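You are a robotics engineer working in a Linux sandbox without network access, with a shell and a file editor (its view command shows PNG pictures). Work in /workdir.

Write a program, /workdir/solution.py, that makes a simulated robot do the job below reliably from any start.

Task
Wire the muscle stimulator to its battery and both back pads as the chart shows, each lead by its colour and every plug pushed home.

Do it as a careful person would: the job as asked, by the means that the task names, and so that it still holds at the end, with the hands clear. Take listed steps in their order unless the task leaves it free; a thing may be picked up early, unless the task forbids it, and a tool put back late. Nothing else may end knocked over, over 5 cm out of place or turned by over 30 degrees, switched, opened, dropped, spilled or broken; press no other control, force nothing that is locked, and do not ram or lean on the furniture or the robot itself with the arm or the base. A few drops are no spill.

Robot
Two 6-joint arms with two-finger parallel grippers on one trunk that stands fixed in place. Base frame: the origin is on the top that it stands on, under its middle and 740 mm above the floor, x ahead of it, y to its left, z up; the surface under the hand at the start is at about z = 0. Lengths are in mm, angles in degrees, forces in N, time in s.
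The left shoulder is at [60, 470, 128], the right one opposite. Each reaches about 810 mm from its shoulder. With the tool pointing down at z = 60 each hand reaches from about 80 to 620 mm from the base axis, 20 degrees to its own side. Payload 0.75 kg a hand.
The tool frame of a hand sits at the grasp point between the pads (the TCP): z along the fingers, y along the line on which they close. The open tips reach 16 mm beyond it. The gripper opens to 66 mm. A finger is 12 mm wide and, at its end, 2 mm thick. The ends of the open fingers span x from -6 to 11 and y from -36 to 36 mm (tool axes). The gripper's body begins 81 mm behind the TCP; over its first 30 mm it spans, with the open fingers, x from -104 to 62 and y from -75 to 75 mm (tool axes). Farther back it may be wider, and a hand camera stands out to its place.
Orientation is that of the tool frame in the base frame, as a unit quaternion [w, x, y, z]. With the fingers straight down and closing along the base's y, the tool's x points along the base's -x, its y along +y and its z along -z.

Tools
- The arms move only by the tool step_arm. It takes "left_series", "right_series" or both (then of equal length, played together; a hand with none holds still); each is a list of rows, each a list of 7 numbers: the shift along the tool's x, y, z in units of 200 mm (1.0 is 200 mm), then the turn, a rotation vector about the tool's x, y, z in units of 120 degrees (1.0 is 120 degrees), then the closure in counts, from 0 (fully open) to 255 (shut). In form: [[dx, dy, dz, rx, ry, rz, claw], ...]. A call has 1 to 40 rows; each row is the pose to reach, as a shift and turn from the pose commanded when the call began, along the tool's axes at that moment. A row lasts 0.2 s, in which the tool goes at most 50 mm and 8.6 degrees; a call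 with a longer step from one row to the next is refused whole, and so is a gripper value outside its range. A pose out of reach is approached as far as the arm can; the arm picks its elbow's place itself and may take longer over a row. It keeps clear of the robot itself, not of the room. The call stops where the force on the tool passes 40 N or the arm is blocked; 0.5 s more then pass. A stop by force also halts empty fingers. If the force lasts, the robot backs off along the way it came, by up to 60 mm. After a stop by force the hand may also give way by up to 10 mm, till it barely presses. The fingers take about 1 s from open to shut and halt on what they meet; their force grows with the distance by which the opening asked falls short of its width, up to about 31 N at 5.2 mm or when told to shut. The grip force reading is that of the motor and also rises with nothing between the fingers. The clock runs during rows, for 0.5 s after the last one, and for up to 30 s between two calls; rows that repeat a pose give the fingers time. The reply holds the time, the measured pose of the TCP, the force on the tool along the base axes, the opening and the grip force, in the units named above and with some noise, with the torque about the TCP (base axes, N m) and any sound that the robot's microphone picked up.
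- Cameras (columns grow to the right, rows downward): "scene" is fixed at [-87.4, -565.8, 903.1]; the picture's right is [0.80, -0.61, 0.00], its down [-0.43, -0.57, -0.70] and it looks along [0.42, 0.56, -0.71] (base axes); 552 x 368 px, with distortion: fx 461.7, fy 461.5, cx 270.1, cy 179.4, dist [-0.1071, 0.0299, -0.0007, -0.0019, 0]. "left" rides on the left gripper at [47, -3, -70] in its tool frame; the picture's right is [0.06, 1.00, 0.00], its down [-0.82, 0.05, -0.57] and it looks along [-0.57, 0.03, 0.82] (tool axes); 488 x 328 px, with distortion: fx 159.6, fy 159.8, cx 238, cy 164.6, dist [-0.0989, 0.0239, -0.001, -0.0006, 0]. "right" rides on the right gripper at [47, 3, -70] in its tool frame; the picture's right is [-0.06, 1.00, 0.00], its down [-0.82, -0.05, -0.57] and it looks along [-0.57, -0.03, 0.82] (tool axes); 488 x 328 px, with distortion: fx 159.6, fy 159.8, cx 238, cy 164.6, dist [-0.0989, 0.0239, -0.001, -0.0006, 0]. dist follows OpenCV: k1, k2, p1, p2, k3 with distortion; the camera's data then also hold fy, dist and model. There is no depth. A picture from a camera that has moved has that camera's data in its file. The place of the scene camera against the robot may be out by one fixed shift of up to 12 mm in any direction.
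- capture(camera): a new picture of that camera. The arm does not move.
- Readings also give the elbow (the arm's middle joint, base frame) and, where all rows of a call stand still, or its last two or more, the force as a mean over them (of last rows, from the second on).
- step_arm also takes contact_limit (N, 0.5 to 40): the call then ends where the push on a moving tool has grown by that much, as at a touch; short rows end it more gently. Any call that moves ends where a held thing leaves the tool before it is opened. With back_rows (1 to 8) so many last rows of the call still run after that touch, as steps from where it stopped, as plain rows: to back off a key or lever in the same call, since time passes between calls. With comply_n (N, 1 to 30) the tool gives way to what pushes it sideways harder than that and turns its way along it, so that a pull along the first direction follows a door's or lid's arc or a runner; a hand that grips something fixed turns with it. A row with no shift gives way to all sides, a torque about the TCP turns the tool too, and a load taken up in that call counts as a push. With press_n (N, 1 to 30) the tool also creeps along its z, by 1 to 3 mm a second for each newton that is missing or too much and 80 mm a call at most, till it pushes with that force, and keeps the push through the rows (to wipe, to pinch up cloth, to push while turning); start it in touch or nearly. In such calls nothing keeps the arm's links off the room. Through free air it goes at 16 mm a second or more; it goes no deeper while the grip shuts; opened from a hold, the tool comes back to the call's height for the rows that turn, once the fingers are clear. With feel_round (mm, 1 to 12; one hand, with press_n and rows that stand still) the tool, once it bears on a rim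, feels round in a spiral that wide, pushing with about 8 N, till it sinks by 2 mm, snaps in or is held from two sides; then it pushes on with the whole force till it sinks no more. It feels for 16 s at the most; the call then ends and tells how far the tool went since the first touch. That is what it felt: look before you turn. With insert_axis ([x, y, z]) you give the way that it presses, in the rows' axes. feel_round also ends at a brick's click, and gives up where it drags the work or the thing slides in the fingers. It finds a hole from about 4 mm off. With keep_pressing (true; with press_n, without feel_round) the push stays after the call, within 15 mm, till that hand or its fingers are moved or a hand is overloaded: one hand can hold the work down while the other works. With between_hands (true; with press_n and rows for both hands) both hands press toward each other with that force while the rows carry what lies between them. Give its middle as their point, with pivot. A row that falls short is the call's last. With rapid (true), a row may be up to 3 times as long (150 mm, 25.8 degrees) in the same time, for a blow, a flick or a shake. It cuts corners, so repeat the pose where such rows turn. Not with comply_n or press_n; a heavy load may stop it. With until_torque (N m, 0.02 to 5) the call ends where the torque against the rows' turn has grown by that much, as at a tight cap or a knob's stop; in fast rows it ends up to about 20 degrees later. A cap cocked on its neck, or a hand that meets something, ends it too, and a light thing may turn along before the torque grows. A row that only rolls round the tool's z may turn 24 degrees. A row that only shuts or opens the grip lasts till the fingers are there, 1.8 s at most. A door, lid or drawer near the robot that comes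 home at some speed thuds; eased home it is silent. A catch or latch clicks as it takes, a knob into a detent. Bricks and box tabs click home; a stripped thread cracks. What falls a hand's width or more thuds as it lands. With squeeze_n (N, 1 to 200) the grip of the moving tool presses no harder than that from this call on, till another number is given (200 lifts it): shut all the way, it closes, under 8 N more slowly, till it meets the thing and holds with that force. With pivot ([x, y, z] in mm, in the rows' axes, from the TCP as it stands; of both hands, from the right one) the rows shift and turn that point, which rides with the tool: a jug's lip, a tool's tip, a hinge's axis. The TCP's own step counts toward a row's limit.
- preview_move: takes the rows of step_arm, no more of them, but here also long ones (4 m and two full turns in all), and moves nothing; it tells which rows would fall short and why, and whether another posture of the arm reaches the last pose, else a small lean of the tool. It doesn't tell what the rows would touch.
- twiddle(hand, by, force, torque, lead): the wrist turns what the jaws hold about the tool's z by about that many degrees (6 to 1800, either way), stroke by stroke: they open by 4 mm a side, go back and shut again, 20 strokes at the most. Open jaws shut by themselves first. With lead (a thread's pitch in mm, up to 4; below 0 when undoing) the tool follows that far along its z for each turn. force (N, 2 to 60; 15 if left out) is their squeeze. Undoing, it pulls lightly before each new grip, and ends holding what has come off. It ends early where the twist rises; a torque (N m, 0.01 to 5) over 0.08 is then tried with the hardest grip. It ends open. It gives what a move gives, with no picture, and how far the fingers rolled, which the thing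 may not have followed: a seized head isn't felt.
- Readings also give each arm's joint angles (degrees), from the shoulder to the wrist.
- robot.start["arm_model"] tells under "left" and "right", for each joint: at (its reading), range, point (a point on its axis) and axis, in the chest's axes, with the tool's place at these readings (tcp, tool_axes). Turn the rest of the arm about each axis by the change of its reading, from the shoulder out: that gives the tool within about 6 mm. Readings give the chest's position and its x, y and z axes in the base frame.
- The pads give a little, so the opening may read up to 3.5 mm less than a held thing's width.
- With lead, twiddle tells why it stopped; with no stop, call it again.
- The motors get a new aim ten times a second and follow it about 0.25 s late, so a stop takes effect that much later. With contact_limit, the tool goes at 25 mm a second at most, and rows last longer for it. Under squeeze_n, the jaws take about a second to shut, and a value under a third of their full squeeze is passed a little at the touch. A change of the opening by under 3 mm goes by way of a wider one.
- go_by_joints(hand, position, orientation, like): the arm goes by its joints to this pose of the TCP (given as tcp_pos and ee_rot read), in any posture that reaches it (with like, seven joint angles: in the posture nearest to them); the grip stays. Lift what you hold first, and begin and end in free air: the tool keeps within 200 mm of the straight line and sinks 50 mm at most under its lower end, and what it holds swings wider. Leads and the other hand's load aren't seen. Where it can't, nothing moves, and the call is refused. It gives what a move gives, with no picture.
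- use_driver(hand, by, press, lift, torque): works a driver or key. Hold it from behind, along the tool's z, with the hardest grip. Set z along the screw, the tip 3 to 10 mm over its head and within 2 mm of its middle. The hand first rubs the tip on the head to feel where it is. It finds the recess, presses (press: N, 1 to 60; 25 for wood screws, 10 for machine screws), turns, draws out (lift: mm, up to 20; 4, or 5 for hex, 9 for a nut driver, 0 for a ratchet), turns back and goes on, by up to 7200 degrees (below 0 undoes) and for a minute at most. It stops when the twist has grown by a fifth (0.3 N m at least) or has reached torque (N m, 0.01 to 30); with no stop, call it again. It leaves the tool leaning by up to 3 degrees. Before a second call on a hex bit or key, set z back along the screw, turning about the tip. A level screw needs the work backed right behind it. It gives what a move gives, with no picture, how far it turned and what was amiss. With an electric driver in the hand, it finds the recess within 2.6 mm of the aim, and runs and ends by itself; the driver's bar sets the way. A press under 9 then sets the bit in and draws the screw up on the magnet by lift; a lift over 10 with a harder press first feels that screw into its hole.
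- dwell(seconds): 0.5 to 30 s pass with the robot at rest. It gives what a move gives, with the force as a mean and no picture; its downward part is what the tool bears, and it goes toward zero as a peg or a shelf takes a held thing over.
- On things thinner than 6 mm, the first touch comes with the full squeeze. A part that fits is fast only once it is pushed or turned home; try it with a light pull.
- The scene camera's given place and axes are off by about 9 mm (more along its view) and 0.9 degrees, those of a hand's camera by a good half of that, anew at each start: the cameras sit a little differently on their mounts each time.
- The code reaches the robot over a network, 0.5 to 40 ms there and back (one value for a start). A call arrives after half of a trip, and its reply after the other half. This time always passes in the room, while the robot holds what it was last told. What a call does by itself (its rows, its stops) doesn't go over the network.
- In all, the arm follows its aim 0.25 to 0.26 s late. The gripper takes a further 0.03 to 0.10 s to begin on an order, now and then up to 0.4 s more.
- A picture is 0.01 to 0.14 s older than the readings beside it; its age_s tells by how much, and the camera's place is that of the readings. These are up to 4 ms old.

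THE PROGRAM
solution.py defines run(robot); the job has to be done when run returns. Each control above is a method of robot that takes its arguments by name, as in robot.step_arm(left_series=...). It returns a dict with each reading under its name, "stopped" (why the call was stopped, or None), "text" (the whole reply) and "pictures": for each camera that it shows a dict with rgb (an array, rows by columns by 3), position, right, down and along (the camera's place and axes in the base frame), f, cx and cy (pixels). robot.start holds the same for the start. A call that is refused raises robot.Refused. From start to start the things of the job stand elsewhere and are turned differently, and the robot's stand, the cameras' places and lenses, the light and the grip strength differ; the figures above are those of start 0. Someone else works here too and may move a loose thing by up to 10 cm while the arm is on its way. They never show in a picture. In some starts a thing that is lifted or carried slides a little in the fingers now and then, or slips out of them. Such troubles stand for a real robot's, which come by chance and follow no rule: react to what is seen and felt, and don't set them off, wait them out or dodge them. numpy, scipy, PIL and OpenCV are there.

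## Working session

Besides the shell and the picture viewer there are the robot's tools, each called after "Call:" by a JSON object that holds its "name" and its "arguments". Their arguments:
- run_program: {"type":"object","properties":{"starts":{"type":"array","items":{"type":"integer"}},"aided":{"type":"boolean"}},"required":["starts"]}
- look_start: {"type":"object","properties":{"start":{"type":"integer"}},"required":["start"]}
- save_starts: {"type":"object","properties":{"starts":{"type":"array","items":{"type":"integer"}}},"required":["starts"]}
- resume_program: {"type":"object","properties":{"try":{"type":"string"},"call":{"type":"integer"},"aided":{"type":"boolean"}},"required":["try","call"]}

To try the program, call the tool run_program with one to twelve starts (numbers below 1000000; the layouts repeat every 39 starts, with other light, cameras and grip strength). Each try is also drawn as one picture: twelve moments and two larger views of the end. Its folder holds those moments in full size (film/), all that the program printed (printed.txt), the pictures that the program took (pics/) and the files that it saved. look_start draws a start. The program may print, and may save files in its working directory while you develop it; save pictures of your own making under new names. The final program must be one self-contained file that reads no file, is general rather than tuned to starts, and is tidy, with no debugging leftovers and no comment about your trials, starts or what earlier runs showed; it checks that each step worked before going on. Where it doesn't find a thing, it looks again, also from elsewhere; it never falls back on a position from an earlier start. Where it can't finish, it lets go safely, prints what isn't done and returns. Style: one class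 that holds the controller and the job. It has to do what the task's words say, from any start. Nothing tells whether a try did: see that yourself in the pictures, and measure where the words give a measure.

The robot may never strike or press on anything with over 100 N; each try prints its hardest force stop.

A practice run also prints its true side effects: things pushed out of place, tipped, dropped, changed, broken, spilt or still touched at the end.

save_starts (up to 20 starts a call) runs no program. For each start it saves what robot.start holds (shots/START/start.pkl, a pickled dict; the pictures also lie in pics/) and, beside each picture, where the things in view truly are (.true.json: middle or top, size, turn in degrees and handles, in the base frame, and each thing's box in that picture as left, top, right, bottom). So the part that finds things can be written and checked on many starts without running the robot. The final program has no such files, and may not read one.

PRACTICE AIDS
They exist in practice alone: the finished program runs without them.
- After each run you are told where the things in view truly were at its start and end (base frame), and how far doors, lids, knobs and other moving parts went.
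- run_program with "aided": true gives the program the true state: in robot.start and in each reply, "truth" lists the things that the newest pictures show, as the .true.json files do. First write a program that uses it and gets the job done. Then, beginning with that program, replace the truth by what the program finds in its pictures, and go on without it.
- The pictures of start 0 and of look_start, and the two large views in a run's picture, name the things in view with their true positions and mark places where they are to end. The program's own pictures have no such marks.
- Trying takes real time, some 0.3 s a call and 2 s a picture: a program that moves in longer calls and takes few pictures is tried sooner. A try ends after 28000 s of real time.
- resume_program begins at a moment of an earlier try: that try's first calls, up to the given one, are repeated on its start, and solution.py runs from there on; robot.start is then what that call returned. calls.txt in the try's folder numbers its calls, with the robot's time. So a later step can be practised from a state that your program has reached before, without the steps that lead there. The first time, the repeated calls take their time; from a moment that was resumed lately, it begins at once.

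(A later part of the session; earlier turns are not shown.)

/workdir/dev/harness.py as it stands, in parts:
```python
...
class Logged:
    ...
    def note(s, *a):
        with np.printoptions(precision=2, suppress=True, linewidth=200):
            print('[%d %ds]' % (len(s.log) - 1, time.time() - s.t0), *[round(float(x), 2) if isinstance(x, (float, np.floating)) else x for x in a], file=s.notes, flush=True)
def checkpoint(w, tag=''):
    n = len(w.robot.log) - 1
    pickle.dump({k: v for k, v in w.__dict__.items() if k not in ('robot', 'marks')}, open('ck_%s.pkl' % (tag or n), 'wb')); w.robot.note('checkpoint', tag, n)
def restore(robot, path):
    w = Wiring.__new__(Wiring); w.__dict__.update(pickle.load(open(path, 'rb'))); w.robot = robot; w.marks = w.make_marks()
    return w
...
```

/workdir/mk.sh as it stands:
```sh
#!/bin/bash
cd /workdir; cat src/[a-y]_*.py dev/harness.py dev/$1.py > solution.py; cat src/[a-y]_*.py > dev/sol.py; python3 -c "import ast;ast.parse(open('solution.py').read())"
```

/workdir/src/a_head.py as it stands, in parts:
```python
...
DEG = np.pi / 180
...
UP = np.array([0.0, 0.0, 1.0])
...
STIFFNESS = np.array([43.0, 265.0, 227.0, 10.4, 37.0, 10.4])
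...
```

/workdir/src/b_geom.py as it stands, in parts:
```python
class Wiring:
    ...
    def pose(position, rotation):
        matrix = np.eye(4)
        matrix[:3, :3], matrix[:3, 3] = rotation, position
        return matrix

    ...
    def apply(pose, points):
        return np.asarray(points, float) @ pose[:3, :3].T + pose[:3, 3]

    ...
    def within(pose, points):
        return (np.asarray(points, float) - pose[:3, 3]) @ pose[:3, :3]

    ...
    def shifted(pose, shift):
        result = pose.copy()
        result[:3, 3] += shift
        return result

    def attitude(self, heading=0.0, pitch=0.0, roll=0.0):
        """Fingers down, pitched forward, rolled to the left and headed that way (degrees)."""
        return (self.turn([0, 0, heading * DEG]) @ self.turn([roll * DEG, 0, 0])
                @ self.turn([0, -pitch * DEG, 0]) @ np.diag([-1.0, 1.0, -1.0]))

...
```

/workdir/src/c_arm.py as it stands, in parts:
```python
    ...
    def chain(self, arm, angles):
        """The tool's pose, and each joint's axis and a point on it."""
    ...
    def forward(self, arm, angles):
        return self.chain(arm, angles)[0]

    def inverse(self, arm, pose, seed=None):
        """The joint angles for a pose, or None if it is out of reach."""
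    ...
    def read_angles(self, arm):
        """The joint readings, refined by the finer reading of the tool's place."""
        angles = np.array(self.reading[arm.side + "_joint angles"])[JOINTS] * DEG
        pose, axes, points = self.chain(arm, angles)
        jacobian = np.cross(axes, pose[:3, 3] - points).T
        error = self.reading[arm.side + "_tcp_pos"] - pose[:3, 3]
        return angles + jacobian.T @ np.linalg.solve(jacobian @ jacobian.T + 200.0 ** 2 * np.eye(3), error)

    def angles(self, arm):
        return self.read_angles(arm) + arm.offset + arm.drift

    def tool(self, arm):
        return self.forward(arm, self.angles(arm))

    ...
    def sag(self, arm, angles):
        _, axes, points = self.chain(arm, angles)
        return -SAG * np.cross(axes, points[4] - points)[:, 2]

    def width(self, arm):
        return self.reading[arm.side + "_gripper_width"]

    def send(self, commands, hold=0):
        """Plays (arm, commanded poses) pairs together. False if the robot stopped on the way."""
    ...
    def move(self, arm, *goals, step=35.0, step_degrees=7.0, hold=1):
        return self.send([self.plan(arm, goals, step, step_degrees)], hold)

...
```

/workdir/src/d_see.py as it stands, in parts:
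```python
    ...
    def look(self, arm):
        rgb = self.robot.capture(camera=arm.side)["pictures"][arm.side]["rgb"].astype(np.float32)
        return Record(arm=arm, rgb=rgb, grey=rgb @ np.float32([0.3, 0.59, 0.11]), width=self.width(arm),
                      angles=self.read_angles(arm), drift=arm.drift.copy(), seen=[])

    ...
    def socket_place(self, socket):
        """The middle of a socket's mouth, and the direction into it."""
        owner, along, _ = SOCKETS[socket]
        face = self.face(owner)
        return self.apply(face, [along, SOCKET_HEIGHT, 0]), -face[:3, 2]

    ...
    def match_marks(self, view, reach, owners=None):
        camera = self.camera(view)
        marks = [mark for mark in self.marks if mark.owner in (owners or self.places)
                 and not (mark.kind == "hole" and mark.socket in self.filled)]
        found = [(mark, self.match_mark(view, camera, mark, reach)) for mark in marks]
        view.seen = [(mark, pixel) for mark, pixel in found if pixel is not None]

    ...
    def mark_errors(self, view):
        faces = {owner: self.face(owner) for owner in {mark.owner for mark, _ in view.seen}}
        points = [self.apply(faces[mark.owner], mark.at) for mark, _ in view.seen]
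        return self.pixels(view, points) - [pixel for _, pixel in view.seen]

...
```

```bash
cd /workdir; cat src/d_see.py
```

```text
    # ------------------------------------------------------------------ the cameras

    def told_camera(self, picture):
        return self.pose(picture["position"], self.frame(picture["right"], picture["down"], picture["along"]))

    @staticmethod
    def make_lens(picture):
        focus = np.array([picture["f"], picture.get("fy", picture["f"])])
        centre = np.array([picture["cx"], picture["cy"]]) - 0.5
        distortion = np.array(picture.get("dist", np.zeros(5)), float)
        rows, columns = picture["rgb"].shape[:2]
        pixels = np.dstack(np.meshgrid(np.arange(columns), np.arange(rows))).astype(float)
        matrix = np.array([[focus[0], 0, centre[0]], [0, focus[1], centre[1]], [0, 0, 1]])
        flat = cv2.undistortPointsIter(pixels.reshape(-1, 1, 2), matrix, distortion, None, None, (3, 40, 1e-6))
        rays = np.dstack([flat.reshape(rows, columns, 2), np.ones((rows, columns))])
        return Record(focus=focus, centre=centre, distortion=distortion, rays=rays, size=np.array([columns, rows]))

    def project(self, lens, camera, points):
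        local = self.within(camera, points)
        depth = np.maximum(local[..., 2], 0.3 * np.hypot(local[..., 0], local[..., 1]) + 1e-6)
        x, y = local[..., 0] / depth, local[..., 1] / depth
        k1, k2, p1, p2, k3 = lens.distortion
        r2 = x * x + y * y
        scale = 1 + r2 * (k1 + r2 * (k2 + r2 * k3))
        return np.stack([x * scale + 2 * p1 * x * y + p2 * (r2 + 2 * x * x),
                         y * scale + p1 * (r2 + 2 * y * y) + 2 * p2 * x * y], -1) * lens.focus + lens.centre

    @staticmethod
    def sample(image, pixels):
        if image.ndim == 3:
            return np.stack([Wiring.sample(image[..., k], pixels) for k in range(image.shape[2])], -1)
        return map_coordinates(image, [pixels[..., 1], pixels[..., 0]], order=1, mode="nearest")

    def camera(self, view):
        arm = view.arm
        return self.forward(arm, view.angles + arm.offset + view.drift) @ self.mount(arm)

    def pixels(self, view, points):
        return self.project(view.arm.lens, self.camera(view), points)

    def at_height(self, view, pixels, height):
        """Where the rays through these pixels meet a level plane."""
        camera = self.camera(view)
        rays = self.sample(view.arm.lens.rays, np.asarray(pixels, float)) @ camera[:3, :3].T
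        return camera[:3, 3] + rays * (height - camera[2, 3]) / np.minimum(rays[..., 2:], -1e-3)

    def flatten(self, view, image, points):
        """The image as it falls on a grid of points."""
        return cv2.remap(image, self.pixels(view, points).astype(np.float32), None, cv2.INTER_LINEAR)

    def look(self, arm):
        rgb = self.robot.capture(camera=arm.side)["pictures"][arm.side]["rgb"].astype(np.float32)
        return Record(arm=arm, rgb=rgb, grey=rgb @ np.float32([0.3, 0.59, 0.11]), width=self.width(arm),
                      angles=self.read_angles(arm), drift=arm.drift.copy(), seen=[])

    def finger_outline(self, arm, mount):
        """Pixels along the edges of the open fingers, and the outward normals there."""
        part = np.linspace(0, 1, 8)[None, :, None]
        points = FINGER_EDGES[:, :1] * (1 - part) + FINGER_EDGES[:, 1:] * part + [0, FULL_OPENING / 2, 0]
        pixels = self.project(arm.lens, mount, np.stack([points * [1, -1, 1], points[:, ::-1]]))
        along = np.gradient(pixels, axis=2)
        normals = along[..., ::-1] * [1, -1] / np.linalg.norm(along, axis=-1, keepdims=True)
        return pixels.reshape(-1, 2), normals.reshape(-1, 2)

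    def calibrate_mount(self, arm, views):
        """Finds how the camera sits from the open fingers, which stand still in all its pictures."""
        mean = np.mean([view.grey for view in views], axis=0)
        level = np.log(mean + 10)

        def contrast(shift):
            pixels, normals = self.finger_outline(arm, self.shifted(arm.told_mount, shift))
            return np.tanh(3 * (self.sample(level, pixels + 4 * normals)
                                - self.sample(level, pixels - 4 * normals))).mean()

        coarse = max(itertools.product(np.arange(-15, 16, 3.0), repeat=3), key=contrast)
        arm.mount_error[:3] = max(np.add(coarse, list(itertools.product(range(-2, 3), repeat=3))), key=contrast)
        for reach in (4.0, 2.5, 1.5):
            pixels, normals = self.finger_outline(arm, self.mount(arm))
            line = pixels[:, None] + np.arange(-reach, reach + 0.01, 0.1)[:, None] * normals[:, None]
            across = 0.7 * normals[:, None]
            rise = gaussian_filter1d(self.sample(mean, line + across) - self.sample(mean, line - across), 3)
            edge, clear = line[np.arange(len(line)), rise.argmax(1)], rise.max(1) > 6

            def errors():
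                return ((self.finger_outline(arm, self.mount(arm))[0] - edge) * normals).sum(1) * clear / 0.3

            self.fit([(arm.mount_error, 0, [6] * 3 + [0.5 * DEG] * 3)], [(errors, [arm.mount_error])])
        return np.mean(clear & (np.abs(errors()) < 3))

    # ------------------------------------------------------------------ devices and chart

    @staticmethod
    def stamp(shapes, size, half):
        """A picture of (shape, shift to the right) pairs, each of that height, on a blank."""
        half = np.array(half) * STAMP_SCALE
        rows, columns = np.indices(2 * half[::-1] + 1)
        image = np.zeros(rows.shape, np.uint8)
        for shape, shift in shapes:
            x, y, unit = columns - half[0], rows - half[1], size * STAMP_SCALE / 14
            if shape in GLYPHS:
                strokes = [np.reshape(stroke, (-1, 2)) * [unit, -unit] + half + [shift * STAMP_SCALE, 0]
                           for stroke in GLYPHS[shape]]
                cv2.polylines(image, [np.int32(np.round(16 * stroke)) for stroke in strokes],
                              False, 255, int(2.4 * unit), cv2.LINE_AA, 4)
            else:
                distance = np.hypot(x, y) if shape == "dot" else np.maximum(abs(x), abs(y))
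                image = np.uint8(255 * np.clip(7 * unit + 0.5 - distance, 0, 1))
        return image.astype(np.float32) / 255

    def make_marks(self):
        """The holes, labels and squares by which devices and chart are located."""
        marks = []

        def add(owner, socket, kind, at, ink, shapes, size, half):
            marks.append(Record(owner=owner, socket=socket, kind=kind, at=np.array([*at, 0.0]),
                                half=np.array(half), image=ink * self.stamp(shapes, size, half)))

        for socket, (owner, along, across) in SOCKETS.items():
            ink, row = -1 if owner == "stimulator" else 1, SOCKET_HEIGHT + LABEL_RISE
            add(owner, socket, "hole", (along, SOCKET_HEIGHT), -1, [("dot", 0)],
                4.6 if socket in GLYPHS else 6.2, (7, 7))
            if socket in GLYPHS:
                add(owner, socket, "label", (along, row), ink, [(socket, 0)], 13, (11, 9))
                add("chart", socket, "label", (across, CHART_LABEL_ROW), ink, [(socket, 0)], 24, (15, 18))
        for middle in OUT_LETTERS.values():
            add("battery", "OUT", "label", (middle, SOCKET_HEIGHT + LABEL_RISE), 1,
                [(letter, along - middle) for letter, along in OUT_LETTERS.items()], 12, (10, 9))
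        for at in CHART_SQUARES:
            add("chart", None, "square", at, -1, [("square", 0)], 21, (15, 16))
        return marks

    def face(self, owner, place=None):
        """The frame of a thing's front: x to the right, y up it, z out of it.

        A place is (x, y, heading) of the middle of the front's lower edge.
        """
        x, y, heading = self.places[owner] if place is None else place
        lean, foot = (CHART_LEAN, CHART_FOOT) if owner == "chart" else (0.0, 0.0)
        ahead = np.array([np.cos(heading), np.sin(heading), 0])
        up, out = np.cos(lean) * UP + np.sin(lean) * ahead, np.sin(lean) * UP - np.cos(lean) * ahead
        return self.pose([x, y, foot], np.column_stack([[ahead[1], -ahead[0], 0], up, out]))

    def socket_place(self, socket):
        """The middle of a socket's mouth, and the direction into it."""
        owner, along, _ = SOCKETS[socket]
        face = self.face(owner)
        return self.apply(face, [along, SOCKET_HEIGHT, 0]), -face[:3, 2]

    def match_mark(self, view, camera, mark, reach):
        """The pixel of a mark within reach of where it is expected, or None."""
        face, fine = self.face(mark.owner), 4
        steps = [(0, 0, 0), (.5, 0, 0), (0, .5, 0), (-.5, 0, 0), (0, -.5, 0)]
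        around = self.project(view.arm.lens, camera, self.apply(face, mark.at + steps))
        affine = (around[1:3] - around[3:]).T
        half = np.ceil(np.abs(affine) @ mark.half).astype(int)
        low = np.round(around[0]).astype(int) - half - reach
        high = low + 2 * (half + reach) + 1
        if (low.min() < 0 or (high > view.arm.lens.size).any()
                or np.linalg.svd(affine, compute_uv=False)[1] * mark.half.min() < 2.6):
            return None
        scale = fine * affine @ np.diag([1, -1]) / STAMP_SCALE

        def draw(image, shift, blur):
            origin = fine * (half + shift) + (fine - 1) / 2 - scale @ mark.half * STAMP_SCALE
            large = cv2.warpAffine(image, np.column_stack([scale, origin]), (fine * (2 * half + 1)).tolist())
            return cv2.resize(cv2.GaussianBlur(large, (0, 0), blur * fine), None,
                              fx=1 / fine, fy=1 / fine, interpolation=cv2.INTER_AREA)

        region = np.s_[low[1]:high[1], low[0]:high[0]]
        window = view.rgb[region].min(2) if mark.kind == "square" else view.grey[region]
        shift = np.zeros(2)
        inside = draw(np.ones_like(mark.image), shift, 0.1) > 0.5
        model = draw(mark.image, shift, 0.6)
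        scores = cv2.matchTemplate(window, model, cv2.TM_CCOEFF_NORMED, mask=inside.astype(np.float32))
        _, best, _, (column, row) = cv2.minMaxLoc(np.nan_to_num(scores, posinf=0, neginf=0))
        if best < 0.7:
            return None
        values = window[row:row + len(model), column:column + model.shape[1]][inside]
        for _ in range(3):
            down, right = np.gradient(model)
            basis = np.column_stack([model[inside], -right[inside], -down[inside],
                                     np.ones(len(values)), *np.nonzero(inside)])
            weights = np.linalg.lstsq(basis, values, rcond=None)[0]
            if weights[0] < 14:
                return None
            shift += 0.85 * np.clip(weights[1:3] / weights[0], -0.7, 0.7)
            model = draw(mark.image, shift, 0.6)
        if np.std(values - basis @ weights) > 0.52 * weights[0] * model[inside].std():
            return None
        return low + half + [column, row] + shift

    def match_marks(self, view, reach, owners=None):
        camera = self.camera(view)
        marks = [mark for mark in self.marks if mark.owner in (owners or self.places)
                 and not (mark.kind == "hole" and mark.socket in self.filled)]
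        found = [(mark, self.match_mark(view, camera, mark, reach)) for mark in marks]
        view.seen = [(mark, pixel) for mark, pixel in found if pixel is not None]

    def search_marks(self, view, groups, owner, distances, rows, span):
        """Seeks groups of marks on upright fronts at any of these distances.

        Gives (score, [(mark, pixel), ...], the owner's rough place) for each group's best match.
        """
        step = 2.0 if owner == "chart" else 1.0
        middle = self.camera(view)[1, 3]
        across, up = np.meshgrid(np.arange(-span, span, step), np.arange(rows[1], rows[0], -step))
        grid = np.dstack([across, up, 0 * up])
        faces = [self.face(owner, (distance, middle, 0.0)) for distance in distances]
        flats = [self.flatten(view, view.grey, self.apply(face, grid)) for face in faces]
        ripple = np.float32(np.indices(up.shape).sum(0) % 2) * 8
        results = []
        for group in groups:
            low = np.min([mark.at[:2] - mark.half for mark in group], axis=0)
            high = np.max([mark.at[:2] + mark.half for mark in group], axis=0)
            model = np.zeros(np.int32((high - low)[::-1] * STAMP_SCALE) + 2, np.float32)
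            for mark in group:
                column, row = np.int32(STAMP_SCALE * (np.abs(mark.at[:2] - [low[0], high[1]]) - mark.half))
                model[row:row + len(mark.image), column:column + mark.image.shape[1]] = mark.image
            stride = int(step * STAMP_SCALE)
            model = cv2.GaussianBlur(model, (0, 0), stride)[::stride, ::stride]
            peaks = [cv2.minMaxLoc(cv2.matchTemplate(flat + ripple, model, cv2.TM_CCOEFF_NORMED)) for flat in flats]
            best = int(np.argmax([peak[1] for peak in peaks]))
            column, row = peaks[best][3]
            origin = grid[row, column] - [low[0], high[1], 0]
            pixels = self.pixels(view, self.apply(faces[best], [origin + mark.at for mark in group]))
            place = np.r_[self.apply(faces[best], origin * [1, 0, 0])[:2], 0.0]
            results.append((peaks[best][1], list(zip(group, pixels)), place))
        return results

    def search_devices(self, view):
        """Recognises sockets anywhere in a picture; gives the rough places of their devices."""
        groups = [[mark for mark in self.marks if mark.socket == socket and mark.owner != "chart"
                   and not (mark.kind == "hole" and socket in self.filled)]
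                  for socket in SOCKETS if socket != "POWER"]
        back = self.camera(view)[0, 3]
        distances = back + np.geomspace(max(300 - back, 70), max(460 - back, 120), 7)
        view.seen, rough = [], []
        for score, pairs, place in sorted(self.search_marks(view, groups, "battery", distances, (0, 115), 240),
                                          key=lambda result: -result[0]):
            taken = any(np.linalg.norm(pixel - other) < 6 for _, pixel in pairs for _, other in view.seen)
            if score > (0.78 if len(pairs) > 1 else 0.86) and not taken:
                view.seen += pairs
                rough.append((pairs[0][0].owner, place))
        return rough

    def search_chart(self, view):
        group = [mark for mark in self.marks if mark.owner == "chart" and mark.socket in ("1", "2", "3", "4")]
        score, pairs, place = self.search_marks(view, [group], "chart", (470, 510, 550, 590), (170, 290), 330)[0]
        view.seen += pairs if score > 0.75 else []
        return [("chart", place)] if score > 0.75 else []

    def mark_errors(self, view):
        faces = {owner: self.face(owner) for owner in {mark.owner for mark, _ in view.seen}}
        points = [self.apply(faces[mark.owner], mark.at) for mark, _ in view.seen]
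        return self.pixels(view, points) - [pixel for _, pixel in view.seen]

    def adjust(self, views, unknowns, spread, rounds=5):
        """Fits the unknowns, and each view's drift, to the marks seen in the views."""
        views = [view for view in views if view.seen]
        terms = [(lambda view=view: self.mark_errors(view).ravel() / spread,
                  [view.drift, view.arm.offset, view.arm.mount_error,
                   *(self.places[owner] for owner in {mark.owner for mark, _ in view.seen})]) for view in views]
        self.fit(unknowns + [(view.drift, 0, 0.15 * DEG) for view in views], terms, rounds)

    def calibrate(self, views):
        """Finds the joints' offsets and the places of devices and chart from these pictures."""
        def adopt(sightings):
            for owner in {owner for owner, _ in sightings}:
                self.places[owner] = np.median([place for name, place in sightings if name == owner], axis=0)

        def refine(spread):
            places = [(place, place.copy() * [1, 1, 0], [50, 50, 0.2]) for place in self.places.values()]
            self.adjust(views, of_arms + places, spread)

        of_arms = [(arm.offset, 0, np.array([1.5, 1.5, 1.5, 4, 4, 4]) * DEG) for arm in self.arms]
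        of_arms += [(arm.mount_error, arm.mount_error.copy(), [0.3] * 3 + [0.2 * DEG] * 3) for arm in self.arms]
        adopt([sighting for view in views for sighting in self.search_devices(view)])
        for spread in (8, 2, 0.7):
            refine(spread)
        adopt([sighting for view in views for sighting in self.search_chart(view)])
        refine(1.5)
        for reach, spread in ((5, 0.4), (3, 0.12)):
            for view in views:
                self.match_marks(view, reach)
            refine(spread)
        good = [mark.owner for view in views if view.seen
                for (mark, _), error in zip(view.seen, self.mark_errors(view)) if np.linalg.norm(error) < 0.5]
        return all(good.count(owner) >= 6 for owner in [*DEVICES, "chart"])

    def look_from(self, stations):
        """Pictures by both hands from (x, y, z, heading, pitch, roll) pairs, mirrored for the right."""
        views = []
        for pair in stations:
            self.send([self.plan(arm, [self.pose([x, arm.sign * y, z],
                                                 self.attitude(arm.sign * heading, pitch, arm.sign * roll))])
                       for arm, (x, y, z, heading, pitch, roll) in zip(self.arms, pair)], 2)
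            views += [self.look(arm) for arm in self.arms]
        return views

    def survey(self):
        for arm in self.arms:
            self.anchor(arm)
        stations = [(300, 330, 150, -10, 42, 0), (265, 290, 85, 0, 8, 0), (290, 200, 140, -30, 40, 8),
                    (290, 60, 135, 10, 45, -5), (270, 40, 85, 0, 12, -22), (260, 150, 100, 25, 20, 10)]
        views = self.look_from(zip(stations, stations[3:] + stations[:3]))
        for arm in self.arms:
            self.calibrate_mount(arm, [view for view in views if view.arm is arm])
        self.calibrate(views)
        return views
```

```bash
cd /workdir; cat dev/harness.py dev/x1.py dev/off.py dev/mont.py; cat runs/005_start21/notes.txt | tail -50; tail -35 runs/005_start21/calls.txt | cut -c1-200
```

```text
import pickle, time, traceback, os
class Logged:
    def __init__(s, robot):
        s.r = robot; s.start = robot.start; s.Refused = robot.Refused; s.log = [('start', {}, robot.start)]; s.notes = open('notes.txt', 'w'); s.t0 = time.time()
    def __getattr__(s, name):
        def call(**k):
            r = getattr(s.r, name)(**k)
            s.log.append((name, k, r))
            extra = [l for l in r['text'].split('\n') if not l.startswith(('time_s', 'left', 'right', 'chest', 'taken'))]
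            if extra or r.get('stopped'): s.note(name, 'SAYS', extra, r.get('stopped'))
            return r
        return call
    def note(s, *a):
        with np.printoptions(precision=2, suppress=True, linewidth=200):
            print('[%d %ds]' % (len(s.log) - 1, time.time() - s.t0), *[round(float(x), 2) if isinstance(x, (float, np.floating)) else x for x in a], file=s.notes, flush=True)
def checkpoint(w, tag=''):
    n = len(w.robot.log) - 1
    pickle.dump({k: v for k, v in w.__dict__.items() if k not in ('robot', 'marks')}, open('ck_%s.pkl' % (tag or n), 'wb')); w.robot.note('checkpoint', tag, n)
def restore(robot, path):
    w = Wiring.__new__(Wiring); w.__dict__.update(pickle.load(open(path, 'rb'))); w.robot = robot; w.marks = w.make_marks()
    return w
def run(robot):
    L = Logged(robot)
    try: experiment(L)
    except Exception: L.note(traceback.format_exc()); print(traceback.format_exc()[-600:])
    finally: pickle.dump(L.log, open('log.pkl', 'wb'))
def experiment(L):
    w=Wiring(L); views=w.survey()
    for a in w.arms: L.note(a.side,a.offset/DEG,a.mount_error[:3],a.mount_error[3:]/DEG)
    for o,p in w.places.items(): L.note(o,p[:2]+50*np.array([np.cos(p[2]),np.sin(p[2])]),p[2]/DEG)
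    for v in views: L.note(len(v.seen),np.median(np.abs(w.mark_errors(v))) if v.seen else 0,v.drift/DEG)
    w.send([w.plan(a,[w.pose([260,a.sign*330,160],w.attitude())]) for a in w.arms])
    checkpoint(w,'survey')
    a=w.left
    tr=L.start['truth']; ends=[np.array(t['corners']) for t in tr if t['name']=='yellow lead'][0]
    c=max([np.array(t['centre']) for t in tr if t['name']=='yellow plug'],key=lambda c:c[1]); e=ends[np.argmin(np.linalg.norm(ends-c,axis=1))]; d=(c-e)/np.linalg.norm(c-e)
    R=w.attitude(np.arctan2(d[1],d[0])/DEG,8,0); g=w.pose(c-3*d-R@[3,0,10],R)
    a.opening=34
    def rep(goal): L.note('err',w.difference(goal,w.tool(a))/[1,1,1,DEG,DEG,DEG],'F',w.reading['left_ft_force'],w.width(a),w.reading['left_gripper_force'])
    for z in (100,50,20,8,4,0,-2,-4,-6,-8,-10):
        w.move(a,w.shifted(g,[0,0,z])); rep(w.shifted(g,[0,0,z]))
        if z in(100,50,20,0): w.look(a)
    w.move(a,w.shifted(g,[0,0,0])); rep(g)
    w.set_opening(a,0); rep(g); w.look(a)
    w.move(a,w.shifted(g,[0,0,50])); rep(g); w.look(a)
    s,n=w.socket_place('A'); R=w.attitude(np.arctan2(n[1],n[0])/DEG,8,0); g=w.pose(s-30*n-R@[3,0,10],R)
    w.move(a,w.shifted(g,-50*n+[0,0,20])); w.look(a)
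    for back in (30,15,6):
        w.move(a,w.shifted(g,-back*n)); rep(w.shifted(g,-back*n)); w.look(a)
    L.note(L.preview_move(left_series=[[0,0,0,0,0,0,255]])['text'])
    w.reading=L.dwell(seconds=0.5)
    L.note([t for t in w.reading['truth'] if t['name']=='yellow plug'], s, w.tool(a))
    checkpoint(w,'front')
import sys,pickle,importlib; sys.path.insert(0,'/workdir/dev')
from sol import *
from mont import mont
np.set_printoptions(precision=2,suppress=True,linewidth=200)
class Fake: pass
def load(run,ck):
    w=Wiring.__new__(Wiring); w.__dict__.update(pickle.load(open(f'/workdir/runs/{run}/ck_{ck}.pkl','rb'))); w.marks=w.make_marks(); w.robot=Fake()
    w.robot.note=print
    return w
def getlog(run): return pickle.load(open(f'/workdir/runs/{run}/log.pkl','rb'))
def getview(w,log,i):
    n,k,r=log[i]; a=w.left if k['camera']=='left' else w.right
    w.reading=[x for _,_,x in log[:i] if 'left_tcp_pos' in x][-1]
    w.robot.capture=lambda camera:r
    v=Wiring.look(w,a); v.truth=r.get('truth'); v.i=i; return v
def caps(log): return [i for i,(n,k,r) in enumerate(log) if n=='capture' and k['camera']!='scene']
def u8(x): return np.clip(x,0,255).astype(np.uint8)
import cv2,numpy as np,sys,glob
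def mont(ims,cols=3,out='/workdir/v/a.png',scale=1,labels=None):
    h=max(i.shape[0] for i in ims); w=max(i.shape[1] for i in ims)
    o=[]
    for k,i in enumerate(ims):
        if i.ndim==2: i=np.dstack([i]*3)
        c=np.zeros((h,w,3),np.uint8); c[:i.shape[0],:i.shape[1]]=i
        if scale!=1: c=cv2.resize(c,None,fx=scale,fy=scale,interpolation=cv2.INTER_CUBIC)
        if labels: 
            cv2.putText(c,str(labels[k]),(3,14),0,0.5,(0,0,0),3);cv2.putText(c,str(labels[k]),(3,14),0,0.5,(0,255,255),1)
        o.append(c)
    while len(o)%cols: o.append(o[0]*0)
    cv2.imwrite(out,np.vstack([np.hstack(o[j:j+cols]) for j in range(0,len(o),cols)]))
if __name__=='__main__':
    fs=sys.argv[3:]
    mont([cv2.imread(f) if 'scene' in f or 'film' in f else cv2.imread(f)[::-1,::-1] for f in fs],int(sys.argv[1]),scale=float(sys.argv[2]),labels=[f.split('/')[-1][:-4] for f in fs])
[20 26s] right pad [ 484.62 -231.93] 0.03
[20 26s] stimulator [484.55  -7.83] 0.0
[20 26s] left pad [466.35 325.96] 10.38
[20 26s] chart [602.74  36.64] 0.04
[20 26s] 19 0.04 [ 0.08  0.07  0.02 -0.02 -0.06  0.07]
[20 26s] 25 0.04 [ 0.01  0.    0.08 -0.07  0.04 -0.02]
[20 26s] 11 0.03 [ 0.01 -0.    0.02  0.01  0.03 -0.03]
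[20 26s] 11 0.03 [-0.04 -0.01 -0.   -0.04  0.   -0.01]
[20 26s] 20 0.05 [ 0.03  0.    0.02  0.05  0.02 -0.07]
[20 26s] 4 0.04 [-0.08 -0.07  0.02 -0.02  0.06  0.05]
[20 26s] 27 0.05 [-0.05 -0.03 -0.05 -0.03  0.01 -0.06]
[20 26s] 14 0.05 [ 0.16  0.07 -0.04  0.02 -0.08  0.1 ]
[20 26s] 9 0.02 [-0.03  0.    0.   -0.02 -0.03 -0.02]
[20 26s] 8 0.03 [-0.   -0.05 -0.05  0.01 -0.08 -0.  ]
[20 26s] 11 0.03 [-0.03 -0.05 -0.01  0.01  0.02  0.11]
[20 26s] 19 0.06 [-0.04  0.06 -0.01  0.09  0.05 -0.12]
[21 30s] checkpoint survey 21
[22 34s] err [ 2.34  1.46 -0.52  0.15 -0.37 -0.13] F [-5.9, 2.7, -0.7] 34.0 0.1
[24 36s] err [ 0.49  0.63 -0.99  0.18  0.03  0.01] F [1.3, -0.2, 3.6] 34.0 0.0
[26 37s] err [-1.05  0.77 -1.24  0.24  0.08 -0.09] F [0.7, 1.8, 2.5] 34.0 0.0
[28 39s] err [ 0.4   0.51 -1.13  0.03  0.15 -0.05] F [0.0, 0.7, 2.6] 34.0 0.1
[29 40s] err [ 0.03 -0.92 -2.05  0.16 -0.03  0.24] F [0.5, -1.0, 5.1] 34.0 0.2
[30 40s] err [ 0.28 -0.95  1.72  0.08 -0.13  0.03] F [-1.2, -1.5, 14.2] 33.4 0.0
[32 42s] err [ 0.32 -0.76  3.58 -0.06 -0.31 -0.03] F [-5.1, 0.2, 18.6] 33.3 0.0
[33 43s] err [ 0.49 -0.81  5.61 -0.06 -0.31 -0.02] F [-6.1, 1.5, 21.6] 33.1 0.0
[34 43s] err [ 0.66 -0.79  7.38 -0.1  -0.38 -0.03] F [-6.9, 1.0, 30.6] 32.5 0.1
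[35 45s] err [ 0.67 -0.74  9.38 -0.18 -0.53  0.07] F [-5.9, -0.5, 35.9] 32.5 0.0
[36 46s] step_arm SAYS ['stops so far: 1, the hardest at 43 N', 'stopped in row 2 (left hand): the force on the tool passed its limit at 43 N (the readings are from after the stop); the commanded pose is now the measured one'] stopped in row 2 (left hand): the force on the tool passed its limit at 43 N (the readings are from after the stop); the commanded pose is now the measured one
[36 46s] err [ 1.79 -0.89 11.92 -0.3  -0.84  0.04] F [-0.8, 0.2, 0.5] 35.2 0.0
[37 47s] step_arm SAYS ['stops so far: 1, the hardest at 43 N'] None
[37 47s] err [-0.92 -0.64  1.86  0.03  0.41  0.12] F [-9.2, 2.8, 8.8] 36.6 0.1
[38 49s] step_arm SAYS ['stops so far: 1, the hardest at 43 N'] None
[38 49s] err [ 3.08 -0.48  1.74 -0.06 -0.16 -0.02] F [-1.6, 1.4, 4.9] 14.2 32.6
[40 52s] step_arm SAYS ['stops so far: 1, the hardest at 43 N'] None
[40 52s] err [-1.49 -0.76 50.87  0.06  0.42  0.09] F [0.2, 0.5, -4.5] 14.2 33.2
[42 61s] step_arm SAYS ['stops so far: 1, the hardest at 43 N'] None
[44 65s] step_arm SAYS ['stops so far: 1, the hardest at 43 N'] None
[44 65s] err [-1.86  0.36 -3.96  0.26  0.21 -0.04] F [-6.4, 2.1, 0.4] 14.2 33.1
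[46 67s] step_arm SAYS ['stops so far: 1, the hardest at 43 N'] None
[46 67s] err [-3.   -0.62 -4.13  0.36  0.48 -0.01] F [-6.6, 2.2, -0.2] 14.2 33.4
[48 70s] step_arm SAYS ['stops so far: 1, the hardest at 43 N'] None
[48 70s] err [-2.56 -1.5  -3.87  0.36  0.5  -0.1 ] F [-5.8, 2.0, -0.2] 14.2 32.7
[50 71s] preview_move SAYS ['every row is in reach'] None
[50 71s] every row is in reach
[51 72s] dwell SAYS ['stops so far: 1, the hardest at 43 N'] None
[51 72s] [{'name': 'yellow plug', 'centre': [375.0, 340.0, 38.0], 'size': [16.0, 16.0, 52.0], 'yaw': 106.0, 'tilt': 89, 'foot_top_z': [29.0, 48.0]}, {'name': 'yellow plug', 'centre': [358.0, -135.0, 8.0], 'size': [16.0, 16.0, 52.0], 'yaw': -169.0, 'tilt': 90, 'foot_top_z': [-1.0, 17.0]}] [411.76 346.47  44.5 ] [[ -0.98  -0.18   0.13 375.65]
 [ -0.18   0.98   0.03 338.62]
 [ -0.13   0.01  -0.99  50.95]
 [  0.     0.     0.     1.  ]]
[51 72s] checkpoint front 51
17 13.2 s capture
18 15.6 s step_arm
19 15.6 s capture
20 15.6 s capture
21 21.6 s step_arm
22 25.1 s step_arm
23 25.1 s capture
24 26.2 s step_arm
25 26.3 s capture
26 27.2 s step_arm
27 27.2 s capture
28 28.1 s step_arm
29 29.1 s step_arm
30 30.0 s step_arm
31 30.0 s capture
32 30.9 s step_arm
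33 31.9 s step_arm
34 32.8 s step_arm
35 33.7 s step_arm
36 34.7 s step_arm
37 36.2 s step_arm
38 37.5 s step_arm
39 37.5 s capture
40 38.6 s step_arm
41 38.7 s capture
42 41.8 s step_arm
43 41.8 s capture
44 42.7 s step_arm
45 42.8 s capture
46 43.7 s step_arm
47 43.7 s capture
48 44.6 s step_arm
49 44.6 s capture
50 44.6 s preview_move
51 45.7 s dwell
```

View /workdir/start0/pics/000_scene.png

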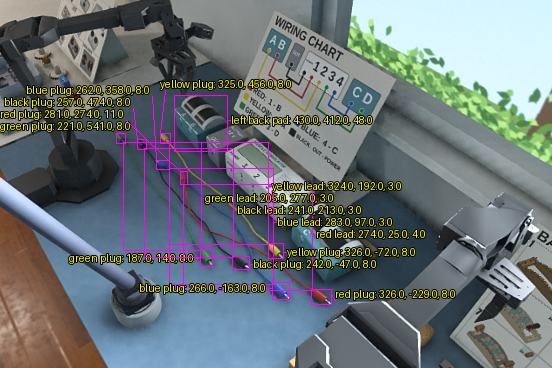

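```bash
cd /workdir; ls runs/005_start21/pics | head -60; python3 dev/mont.py 2 1.5 $(ls runs/005_start21/pics/*left.png | tail -4)
```

```text
000_left.json
000_left.png
000_right.json
000_right.png
000_scene.json
000_scene.png
004_left.json
004_left.png
005_right.json
005_right.png
008_left.json
008_left.png
009_right.json
009_right.png
011_left.json
011_left.png
012_right.json
012_right.png
014_left.json
014_left.png
015_right.json
015_right.png
018_left.json
018_left.png
019_right.json
019_right.png
021_left.json
021_left.png
022_right.json
022_right.png
026_left.json
026_left.png
028_left.json
028_left.png
031_left.json
031_left.png
035_left.json
035_left.png
044_left.json
044_left.png
047_left.json
047_left.png
049_left.json
049_left.png
051_left.json
051_left.png
054_left.json
054_left.png
056_left.json
056_left.png
```

View /workdir/v/a.png

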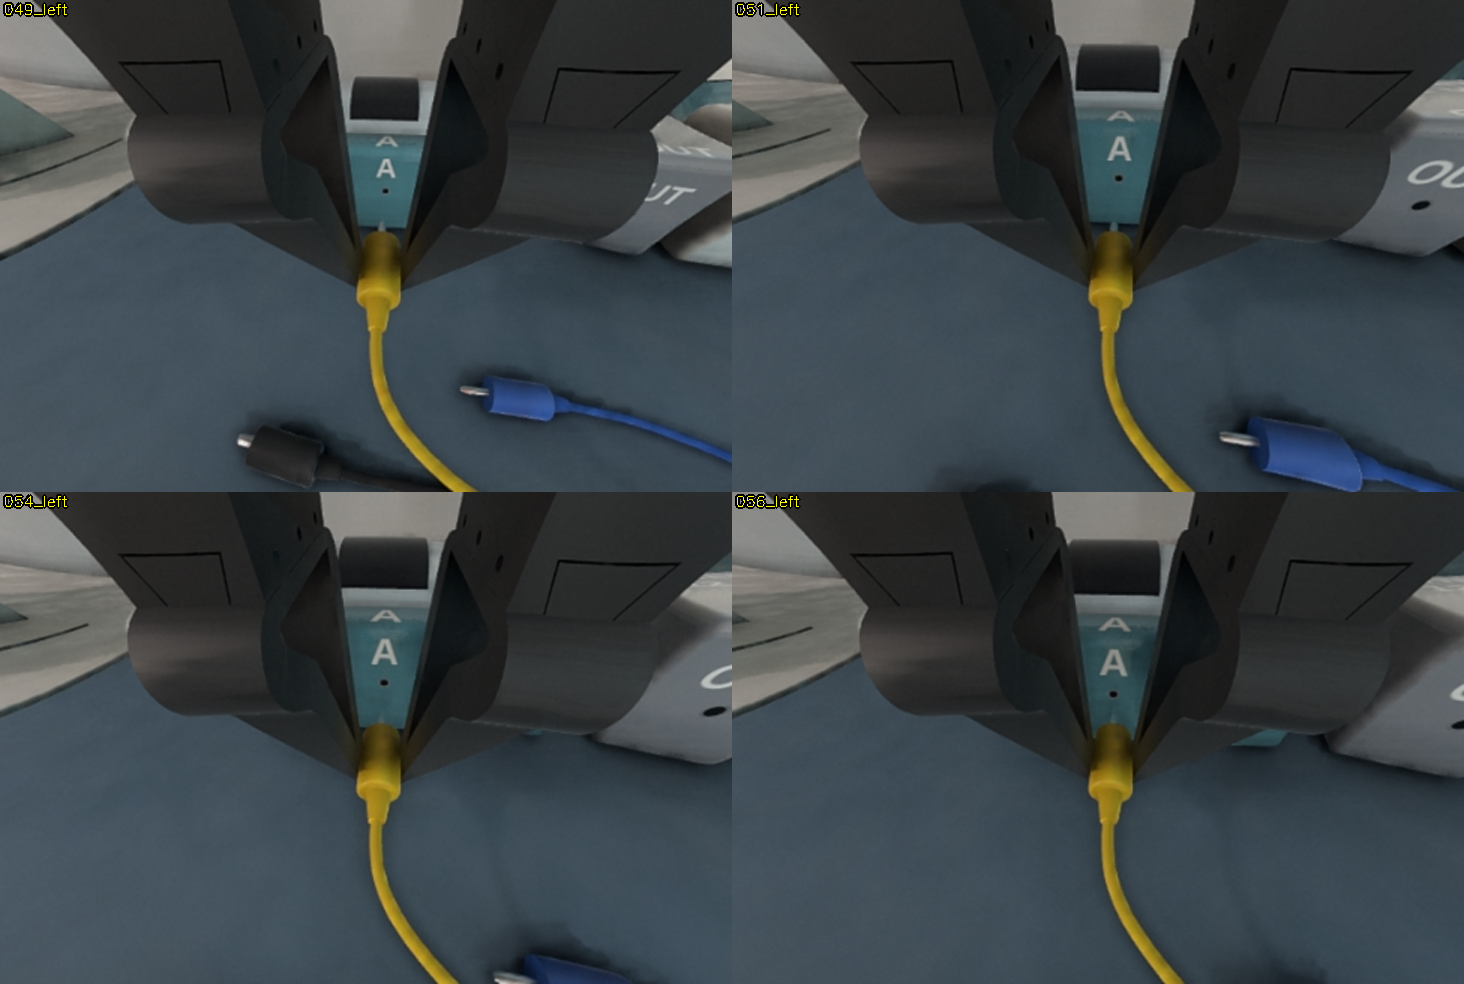

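```bash
cd /workdir; sed -i "s/'chest', 'taken'))\]/'chest', 'taken', 'stops so far'))]/" dev/harness.py
cat > dev/x2.py <<'E'
def experiment(L):
    w=restore(L,'/workdir/runs/005_start21/ck_front.pkl'); a=w.left
    s,n=w.socket_place('A'); R=w.attitude(np.arctan2(n[1],n[0])/DEG,8,0); g=w.pose(s-27*n-R@[3.5,0,11.7],R)
    w.move(a,w.shifted(g,-15*n))
    q0=w.inverse(a,a.command,w.read_angles(a)); r0=w.read_angles(a)
    L.note('lag',(q0-r0)/DEG,'sag',w.sag(a,r0)/DEG,a.sense)
    sg=np.array([1,1,-1,1,1,1])
    for k in [.3,.6,.9,1.2,1.3,1.4,1.4,1.0,.6,.4,.2,0,-.2,-.4,-.8,-1.2,-1.25,-1.3,-1.3,-.8,-.4,-.2,0,.2,.4]:
        w.send([(a,[w.forward(a,q0+k*sg*DEG)])],1)
        v=w.look(a); w.match_marks(v,5,['left pad','battery'])
        L.note(k,(w.read_angles(a)-r0)*sg/DEG,'lag',(q0+k*sg*DEG-w.read_angles(a))/DEG,w.reading['left_ft_force'],[(m.socket,m.kind[0],*np.round(e,2).tolist()) for (m,_),e in zip(v.seen,w.mark_errors(v))][:3] if v.seen else '')
E
./mk.sh x2
```

```text
(no output)
```

Call:
{"name": "resume_program", "arguments": {"try": "005_start21", "call": 51, "aided": true}}

```text
start 21: the program ran to its end; ended at 70 s after 51 calls; force stops 1, the hardest at 43 N; side effects: st yellow lead a is still touched; picture: runs/006_start21/film.png
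truly, at the start (base frame, mm): green lead middle [185.0, -39.0, 3.0]; green plug middle [202.0, 225.0, 8.0], turned -3.0 degrees; green plug middle [166.0, -302.0, 8.0], turned 175.0 degrees; red lead middle [273.0, -36.0, 3.0]; red plug middle [253.0, 227.0, 8.0], turned 4.0 degrees; red plug middle [292.0, -297.0, 8.0], turned -177.0 degrees; black lead middle [269.0, 96.0, 3.0]; black plug middle [264.0, 357.0, 8.0], turned 2.0 degrees; black plug middle [262.0, -165.0, 8.0], turned 179.0 degrees; blue lead middle [325.0, -2.0, 3.0]; blue plug middle [310.0, 262.0, 8.0], turned -177.0 degrees; blue plug middle [343.0, -265.0, 8.0], turned 4.0 degrees; yellow lead middle [348.0, 96.0, 3.0]; yellow plug middle [337.0, 360.0, 8.0], turned -178.0 degrees; yellow plug middle [361.0, -168.0, 8.0], turned 4.0 degrees; muscle stimulator middle [485.0, -6.0, 43.0], turned -90.0 degrees
truly, at the end (base frame, mm): green lead middle [185.0, -39.0, 3.0]; green plug middle [202.0, 225.0, 8.0], turned -3.0 degrees; green plug middle [166.0, -302.0, 8.0], turned 175.0 degrees; red lead middle [273.0, -36.0, 3.0]; red plug middle [253.0, 227.0, 8.0], turned 4.0 degrees; red plug middle [292.0, -297.0, 8.0], turned -177.0 degrees; black lead middle [269.0, 96.0, 3.0]; black plug middle [264.0, 357.0, 8.0], turned 2.0 degrees; black plug middle [262.0, -165.0, 8.0], turned 179.0 degrees; blue lead middle [325.0, -2.0, 3.0]; blue plug middle [310.0, 262.0, 8.0], turned -177.0 degrees; blue plug middle [342.0, -265.0, 8.0], turned 6.0 degrees; yellow lead middle [312.0, 128.0, 10.0]; yellow plug middle [364.0, 340.0, 43.0], turned 110.0 degrees; yellow plug middle [356.0, -129.0, 8.0], turned -168.0 degrees; left back pad middle [467.0, 328.0, 48.0], turned -80.0 degrees
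```

```bash
cd /workdir; cat $(ls -d runs/* | tail -1)/notes.txt
```

```text
[1 2s] lag [-0.   -1.53 -0.18  0.38  0.12 -0.15] sag [ 0.    0.54  0.48 -0.   -0.    0.  ] [ 1. -1.  1.  1.  1.  1.]
[3 5s] 0.3 [ 0.01 -0.02 -0.05  0.5   0.38 -0.  ] lag [ 0.29 -1.21 -0.53  0.18  0.05  0.15] [3.0, -1.0, -2.7] [('A', 'h', 0.03, -0.27), ('A', 'l', 0.04, -0.13)]
[5 8s] 0.6 [ 0.34 -0.01  0.02  1.02  0.99 -0.  ] lag [ 0.26 -0.92 -0.77 -0.04 -0.27  0.45] [-0.7, 2.4, -1.4] [('A', 'h', 0.21, -0.37), ('A', 'l', 0.25, -0.15)]
[7 11s] 0.9 [ 0.63 -0.03  0.05  1.01  0.98  0.4 ] lag [ 0.27 -0.6  -1.04  0.27  0.04  0.35] [-3.6, 3.4, -0.6] [('A', 'h', 0.01, -0.51), ('A', 'l', -0.02, -0.33)]
[9 14s] 1.2 [ 0.88 -0.02  0.37  1.39  1.37  0.8 ] lag [ 0.32 -0.31 -1.02  0.19 -0.04  0.25] [-5.2, 4.0, -0.4] [('A', 'h', 0.38, -0.5), ('A', 'l', 0.36, -0.26)]
[11 16s] 1.3 [ 1.13 -0.    0.42  1.41  1.39  1.1 ] lag [ 0.16 -0.23 -1.06  0.26  0.04  0.05] [-4.5, 4.2, 0.1] [('A', 'h', 0.27, -0.65), ('A', 'l', 0.3, -0.49)]
[13 19s] 1.4 [1.17 0.06 0.44 1.88 1.4  1.1 ] lag [ 0.23 -0.19 -1.15 -0.1   0.13  0.15] [-5.5, 3.6, -0.2] [('A', 'h', 0.17, -0.24), ('A', 'l', 0.24, -0.02), ('OUT', 'h', -0.5, 0.13)]
[15 21s] 1.4 [1.18 0.05 0.45 1.89 1.39 1.1 ] lag [ 0.22 -0.18 -1.13 -0.11  0.14  0.15] [-4.9, 2.8, -0.4] [('A', 'h', 0.23, -0.24), ('A', 'l', 0.22, -0.06), ('OUT', 'h', -0.32, 0.11)]
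[17 25s] 1.0 [1.18 0.08 0.52 1.69 1.49 1.1 ] lag [-0.18 -0.61 -0.66 -0.31 -0.37 -0.25] [-4.9, 1.1, -0.7] [('A', 'h', 0.07, -0.27), ('A', 'l', 0.09, -0.11), ('OUT', 'h', -0.8, 0.08)]
[19 27s] 0.6 [1.1  0.07 0.52 1.   1.3  0.9 ] lag [-0.5  -1.   -0.26 -0.02 -0.57 -0.45] [0.2, -1.5, 0.1] [('A', 'h', 0.29, -0.51), ('A', 'l', 0.3, -0.32)]
[21 32s] 0.4 [0.83 0.1  0.53 1.01 1.28 0.6 ] lag [-0.43 -1.23 -0.06 -0.23 -0.76 -0.35] [1.2, -3.9, -1.0] [('A', 'h', 0.15, -0.39), ('A', 'l', 0.13, -0.1)]
[23 35s] 0.2 [ 0.5  -0.12  0.34  0.9   0.89 -0.  ] lag [-0.3  -1.21 -0.05 -0.32 -0.56  0.05] [6.9, -4.6, -1.5] [('A', 'h', -0.08, -0.37), ('A', 'l', -0.21, -0.37)]
[25 37s] 0 [ 0.35 -0.15  0.2   0.92  0.72 -0.2 ] lag [-0.35 -1.38  0.02 -0.54 -0.59  0.05] [6.1, -4.7, -1.5] [('A', 'h', 0.22, -0.45), ('A', 'l', 0.11, -0.39)]
[27 40s] -0.2 [ 0.14 -0.55 -0.33  0.72  0.27 -0.3 ] lag [-0.35 -1.18 -0.31 -0.54 -0.35 -0.05] [6.7, -4.1, -1.5] [('A', 'h', 0.13, -0.26), ('A', 'l', 0.21, -0.33)]
[29 43s] -0.4 [ 0.1  -0.54 -0.33  0.1   0.27 -0.3 ] lag [-0.51 -1.39 -0.12 -0.12 -0.55 -0.25] [6.2, -3.5, -2.3] [('A', 'h', 0.04, -0.33), ('A', 'l', 0.07, -0.32)]
[31 46s] -0.8 [-0.41 -0.95 -0.86 -0.01 -0.31 -0.7 ] lag [-0.39 -1.38 -0.24 -0.41 -0.37 -0.25] [6.0, -5.1, -1.0] [('A', 'h', 0.09, -0.37), ('A', 'l', -0.04, -0.37)]
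[33 49s] -1.2 [-0.77 -1.54 -1.35 -0.49 -1.02 -1.2 ] lag [-0.43 -1.19 -0.33 -0.33 -0.06 -0.15] [5.7, -3.2, -2.5] [('A', 'h', 0.27, -0.08), ('A', 'l', 0.26, 0.13)]
[35 51s] -1.25 [-0.78 -1.58 -1.38 -0.49 -1.02 -1.2 ] lag [-0.47 -1.2  -0.31 -0.38 -0.1  -0.2 ] [7.0, -4.6, -1.8] [('A', 'h', 0.31, -0.28), ('A', 'l', 0.34, -0.06)]
[37 54s] -1.3 [-1.01 -1.6  -1.47 -0.51 -1.12 -1.3 ] lag [-0.29 -1.23 -0.35 -0.42 -0.06 -0.15] [6.2, -4.0, -0.2] [('A', 'h', -0.21, -0.47), ('A', 'l', -0.25, -0.26)]
[39 56s] -1.3 [-1.01 -1.61 -1.48 -0.51 -1.11 -1.3 ] lag [-0.29 -1.22 -0.36 -0.41 -0.07 -0.15] [5.8, -4.0, -1.7] [('A', 'h', -0.16, -0.49), ('A', 'l', -0.21, -0.21)]
[41 59s] -0.8 [-0.9  -1.61 -1.37 -0.5  -0.42 -1.1 ] lag [ 0.1  -0.72 -0.76  0.08 -0.26  0.15] [-2.5, 2.0, -0.4] [('A', 'l', 0.22, -0.01)]
[43 62s] -0.4 [-0.69 -1.58 -1.17  0.   -0.23 -1.  ] lag [ 0.29 -0.35 -0.96 -0.02 -0.05  0.45] [-5.6, 3.3, -0.3] [('A', 'h', -0.22, -0.48), ('A', 'l', -0.29, -0.29)]
[45 64s] -0.2 [-0.29 -1.32 -0.9   0.    0.31 -0.1 ] lag [ 0.09 -0.41 -0.88  0.17 -0.38 -0.25] [-5.8, 4.0, -1.1] [('A', 'h', -0.11, -0.5), ('A', 'l', -0.17, -0.42)]
[47 67s] 0 [-0.18 -1.12 -0.76  0.51  0.38 -0.  ] lag [ 0.18 -0.41 -0.95 -0.13 -0.26 -0.15] [-5.3, 2.8, -0.1] [('A', 'h', 0.08, -0.43), ('A', 'l', 0.05, -0.43)]
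[49 69s] 0.2 [ 0.09 -1.12 -0.76  0.49  0.38 -0.  ] lag [ 0.11 -0.21 -1.14  0.09 -0.06  0.05] [-4.4, 3.7, -1.0] [('A', 'h', 0.33, 0.0), ('A', 'l', 0.33, 0.02)]
[51 72s] 0.4 [ 0.1  -0.93 -0.53  0.9   0.57 -0.  ] lag [ 0.3  -0.2  -1.12 -0.12 -0.04  0.25] [-6.2, 4.3, -0.2] [('A', 'h', 0.16, -0.3), ('A', 'l', 0.22, -0.28)]
```

```bash
cd /workdir; cat > dev/x2.py <<'E'
def experiment(L):
    w=restore(L,'/workdir/runs/005_start21/ck_front.pkl'); a=w.left
    s,n=w.socket_place('A'); R=w.attitude(np.arctan2(n[1],n[0])/DEG,8,0); g=w.pose(s-27*n-R@[3.5,0,11.7],R)
    tip=w.within(g,s); F=np.column_stack([n,np.cross(UP,n),UP])
    bias=np.array([-.08,-.25,-.12,-.12,-.25,-.03])*DEG; band=np.array([.3,.48,.41,.2,.17,.17])*DEG
    st=dict(aim=None)
    def go(goal,force=0,tol=0.1):
        q=w.angles(a); want=w.inverse(a,goal,q); e=want-q
        _,ax,pt=w.chain(a,q); J=np.cross(ax,w.apply(goal,tip)-pt)/1000
        sense=np.clip(e/(tol*DEG),-1,1)
        aim=want-a.offset-a.drift-w.sag(a,want)+bias+band*sense+J@(n*force)/STIFFNESS
        w.send([(a,[w.forward(a,aim)])],0)
        err=(w.apply(w.tool(a),tip)-s)@F
        L.note('f',force,'tip',err,'dq',(w.angles(a)-want)/DEG,'F',np.array(w.reading['left_ft_force'])@F,w.width(a))
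        return err
    def pic():
        v=w.look(a); w.match_marks(v,5,['left pad']); tr=L.log[-1][2]['truth']
        L.note([(m.socket,m.kind[0],*np.round(e,2).tolist()) for (m,_),e in zip(v.seen,w.mark_errors(v))] if v.seen else '',[(t['name'],t['centre'],t['yaw'],t.get('tilt')) for t in tr if (t['name']=='yellow plug' and t['centre'][1]>200) or 'pad' in t['name']])
    for k in range(6):
        e=go(w.shifted(g,-5*n))
        if np.abs(e[1:]).max()<0.6: break
    pic()
    for d in (-3,-1,1,3,5,7,9,11,13):
        go(w.shifted(g,d*n))
        if d in(-1,3,7,13): pic()
    for f in (3,6,9,12,15,18,21,24):
        go(w.shifted(g,13*n),f)
        if f%6==0: pic()
    checkpoint(w,'in')
    go(w.tool(a)); go(w.tool(a)); pic()
    for f in (-3,-6,-9,-12,-15): go(w.tool(a),f)
    pic()
E
./mk.sh x2
```

```text
(no output)
```

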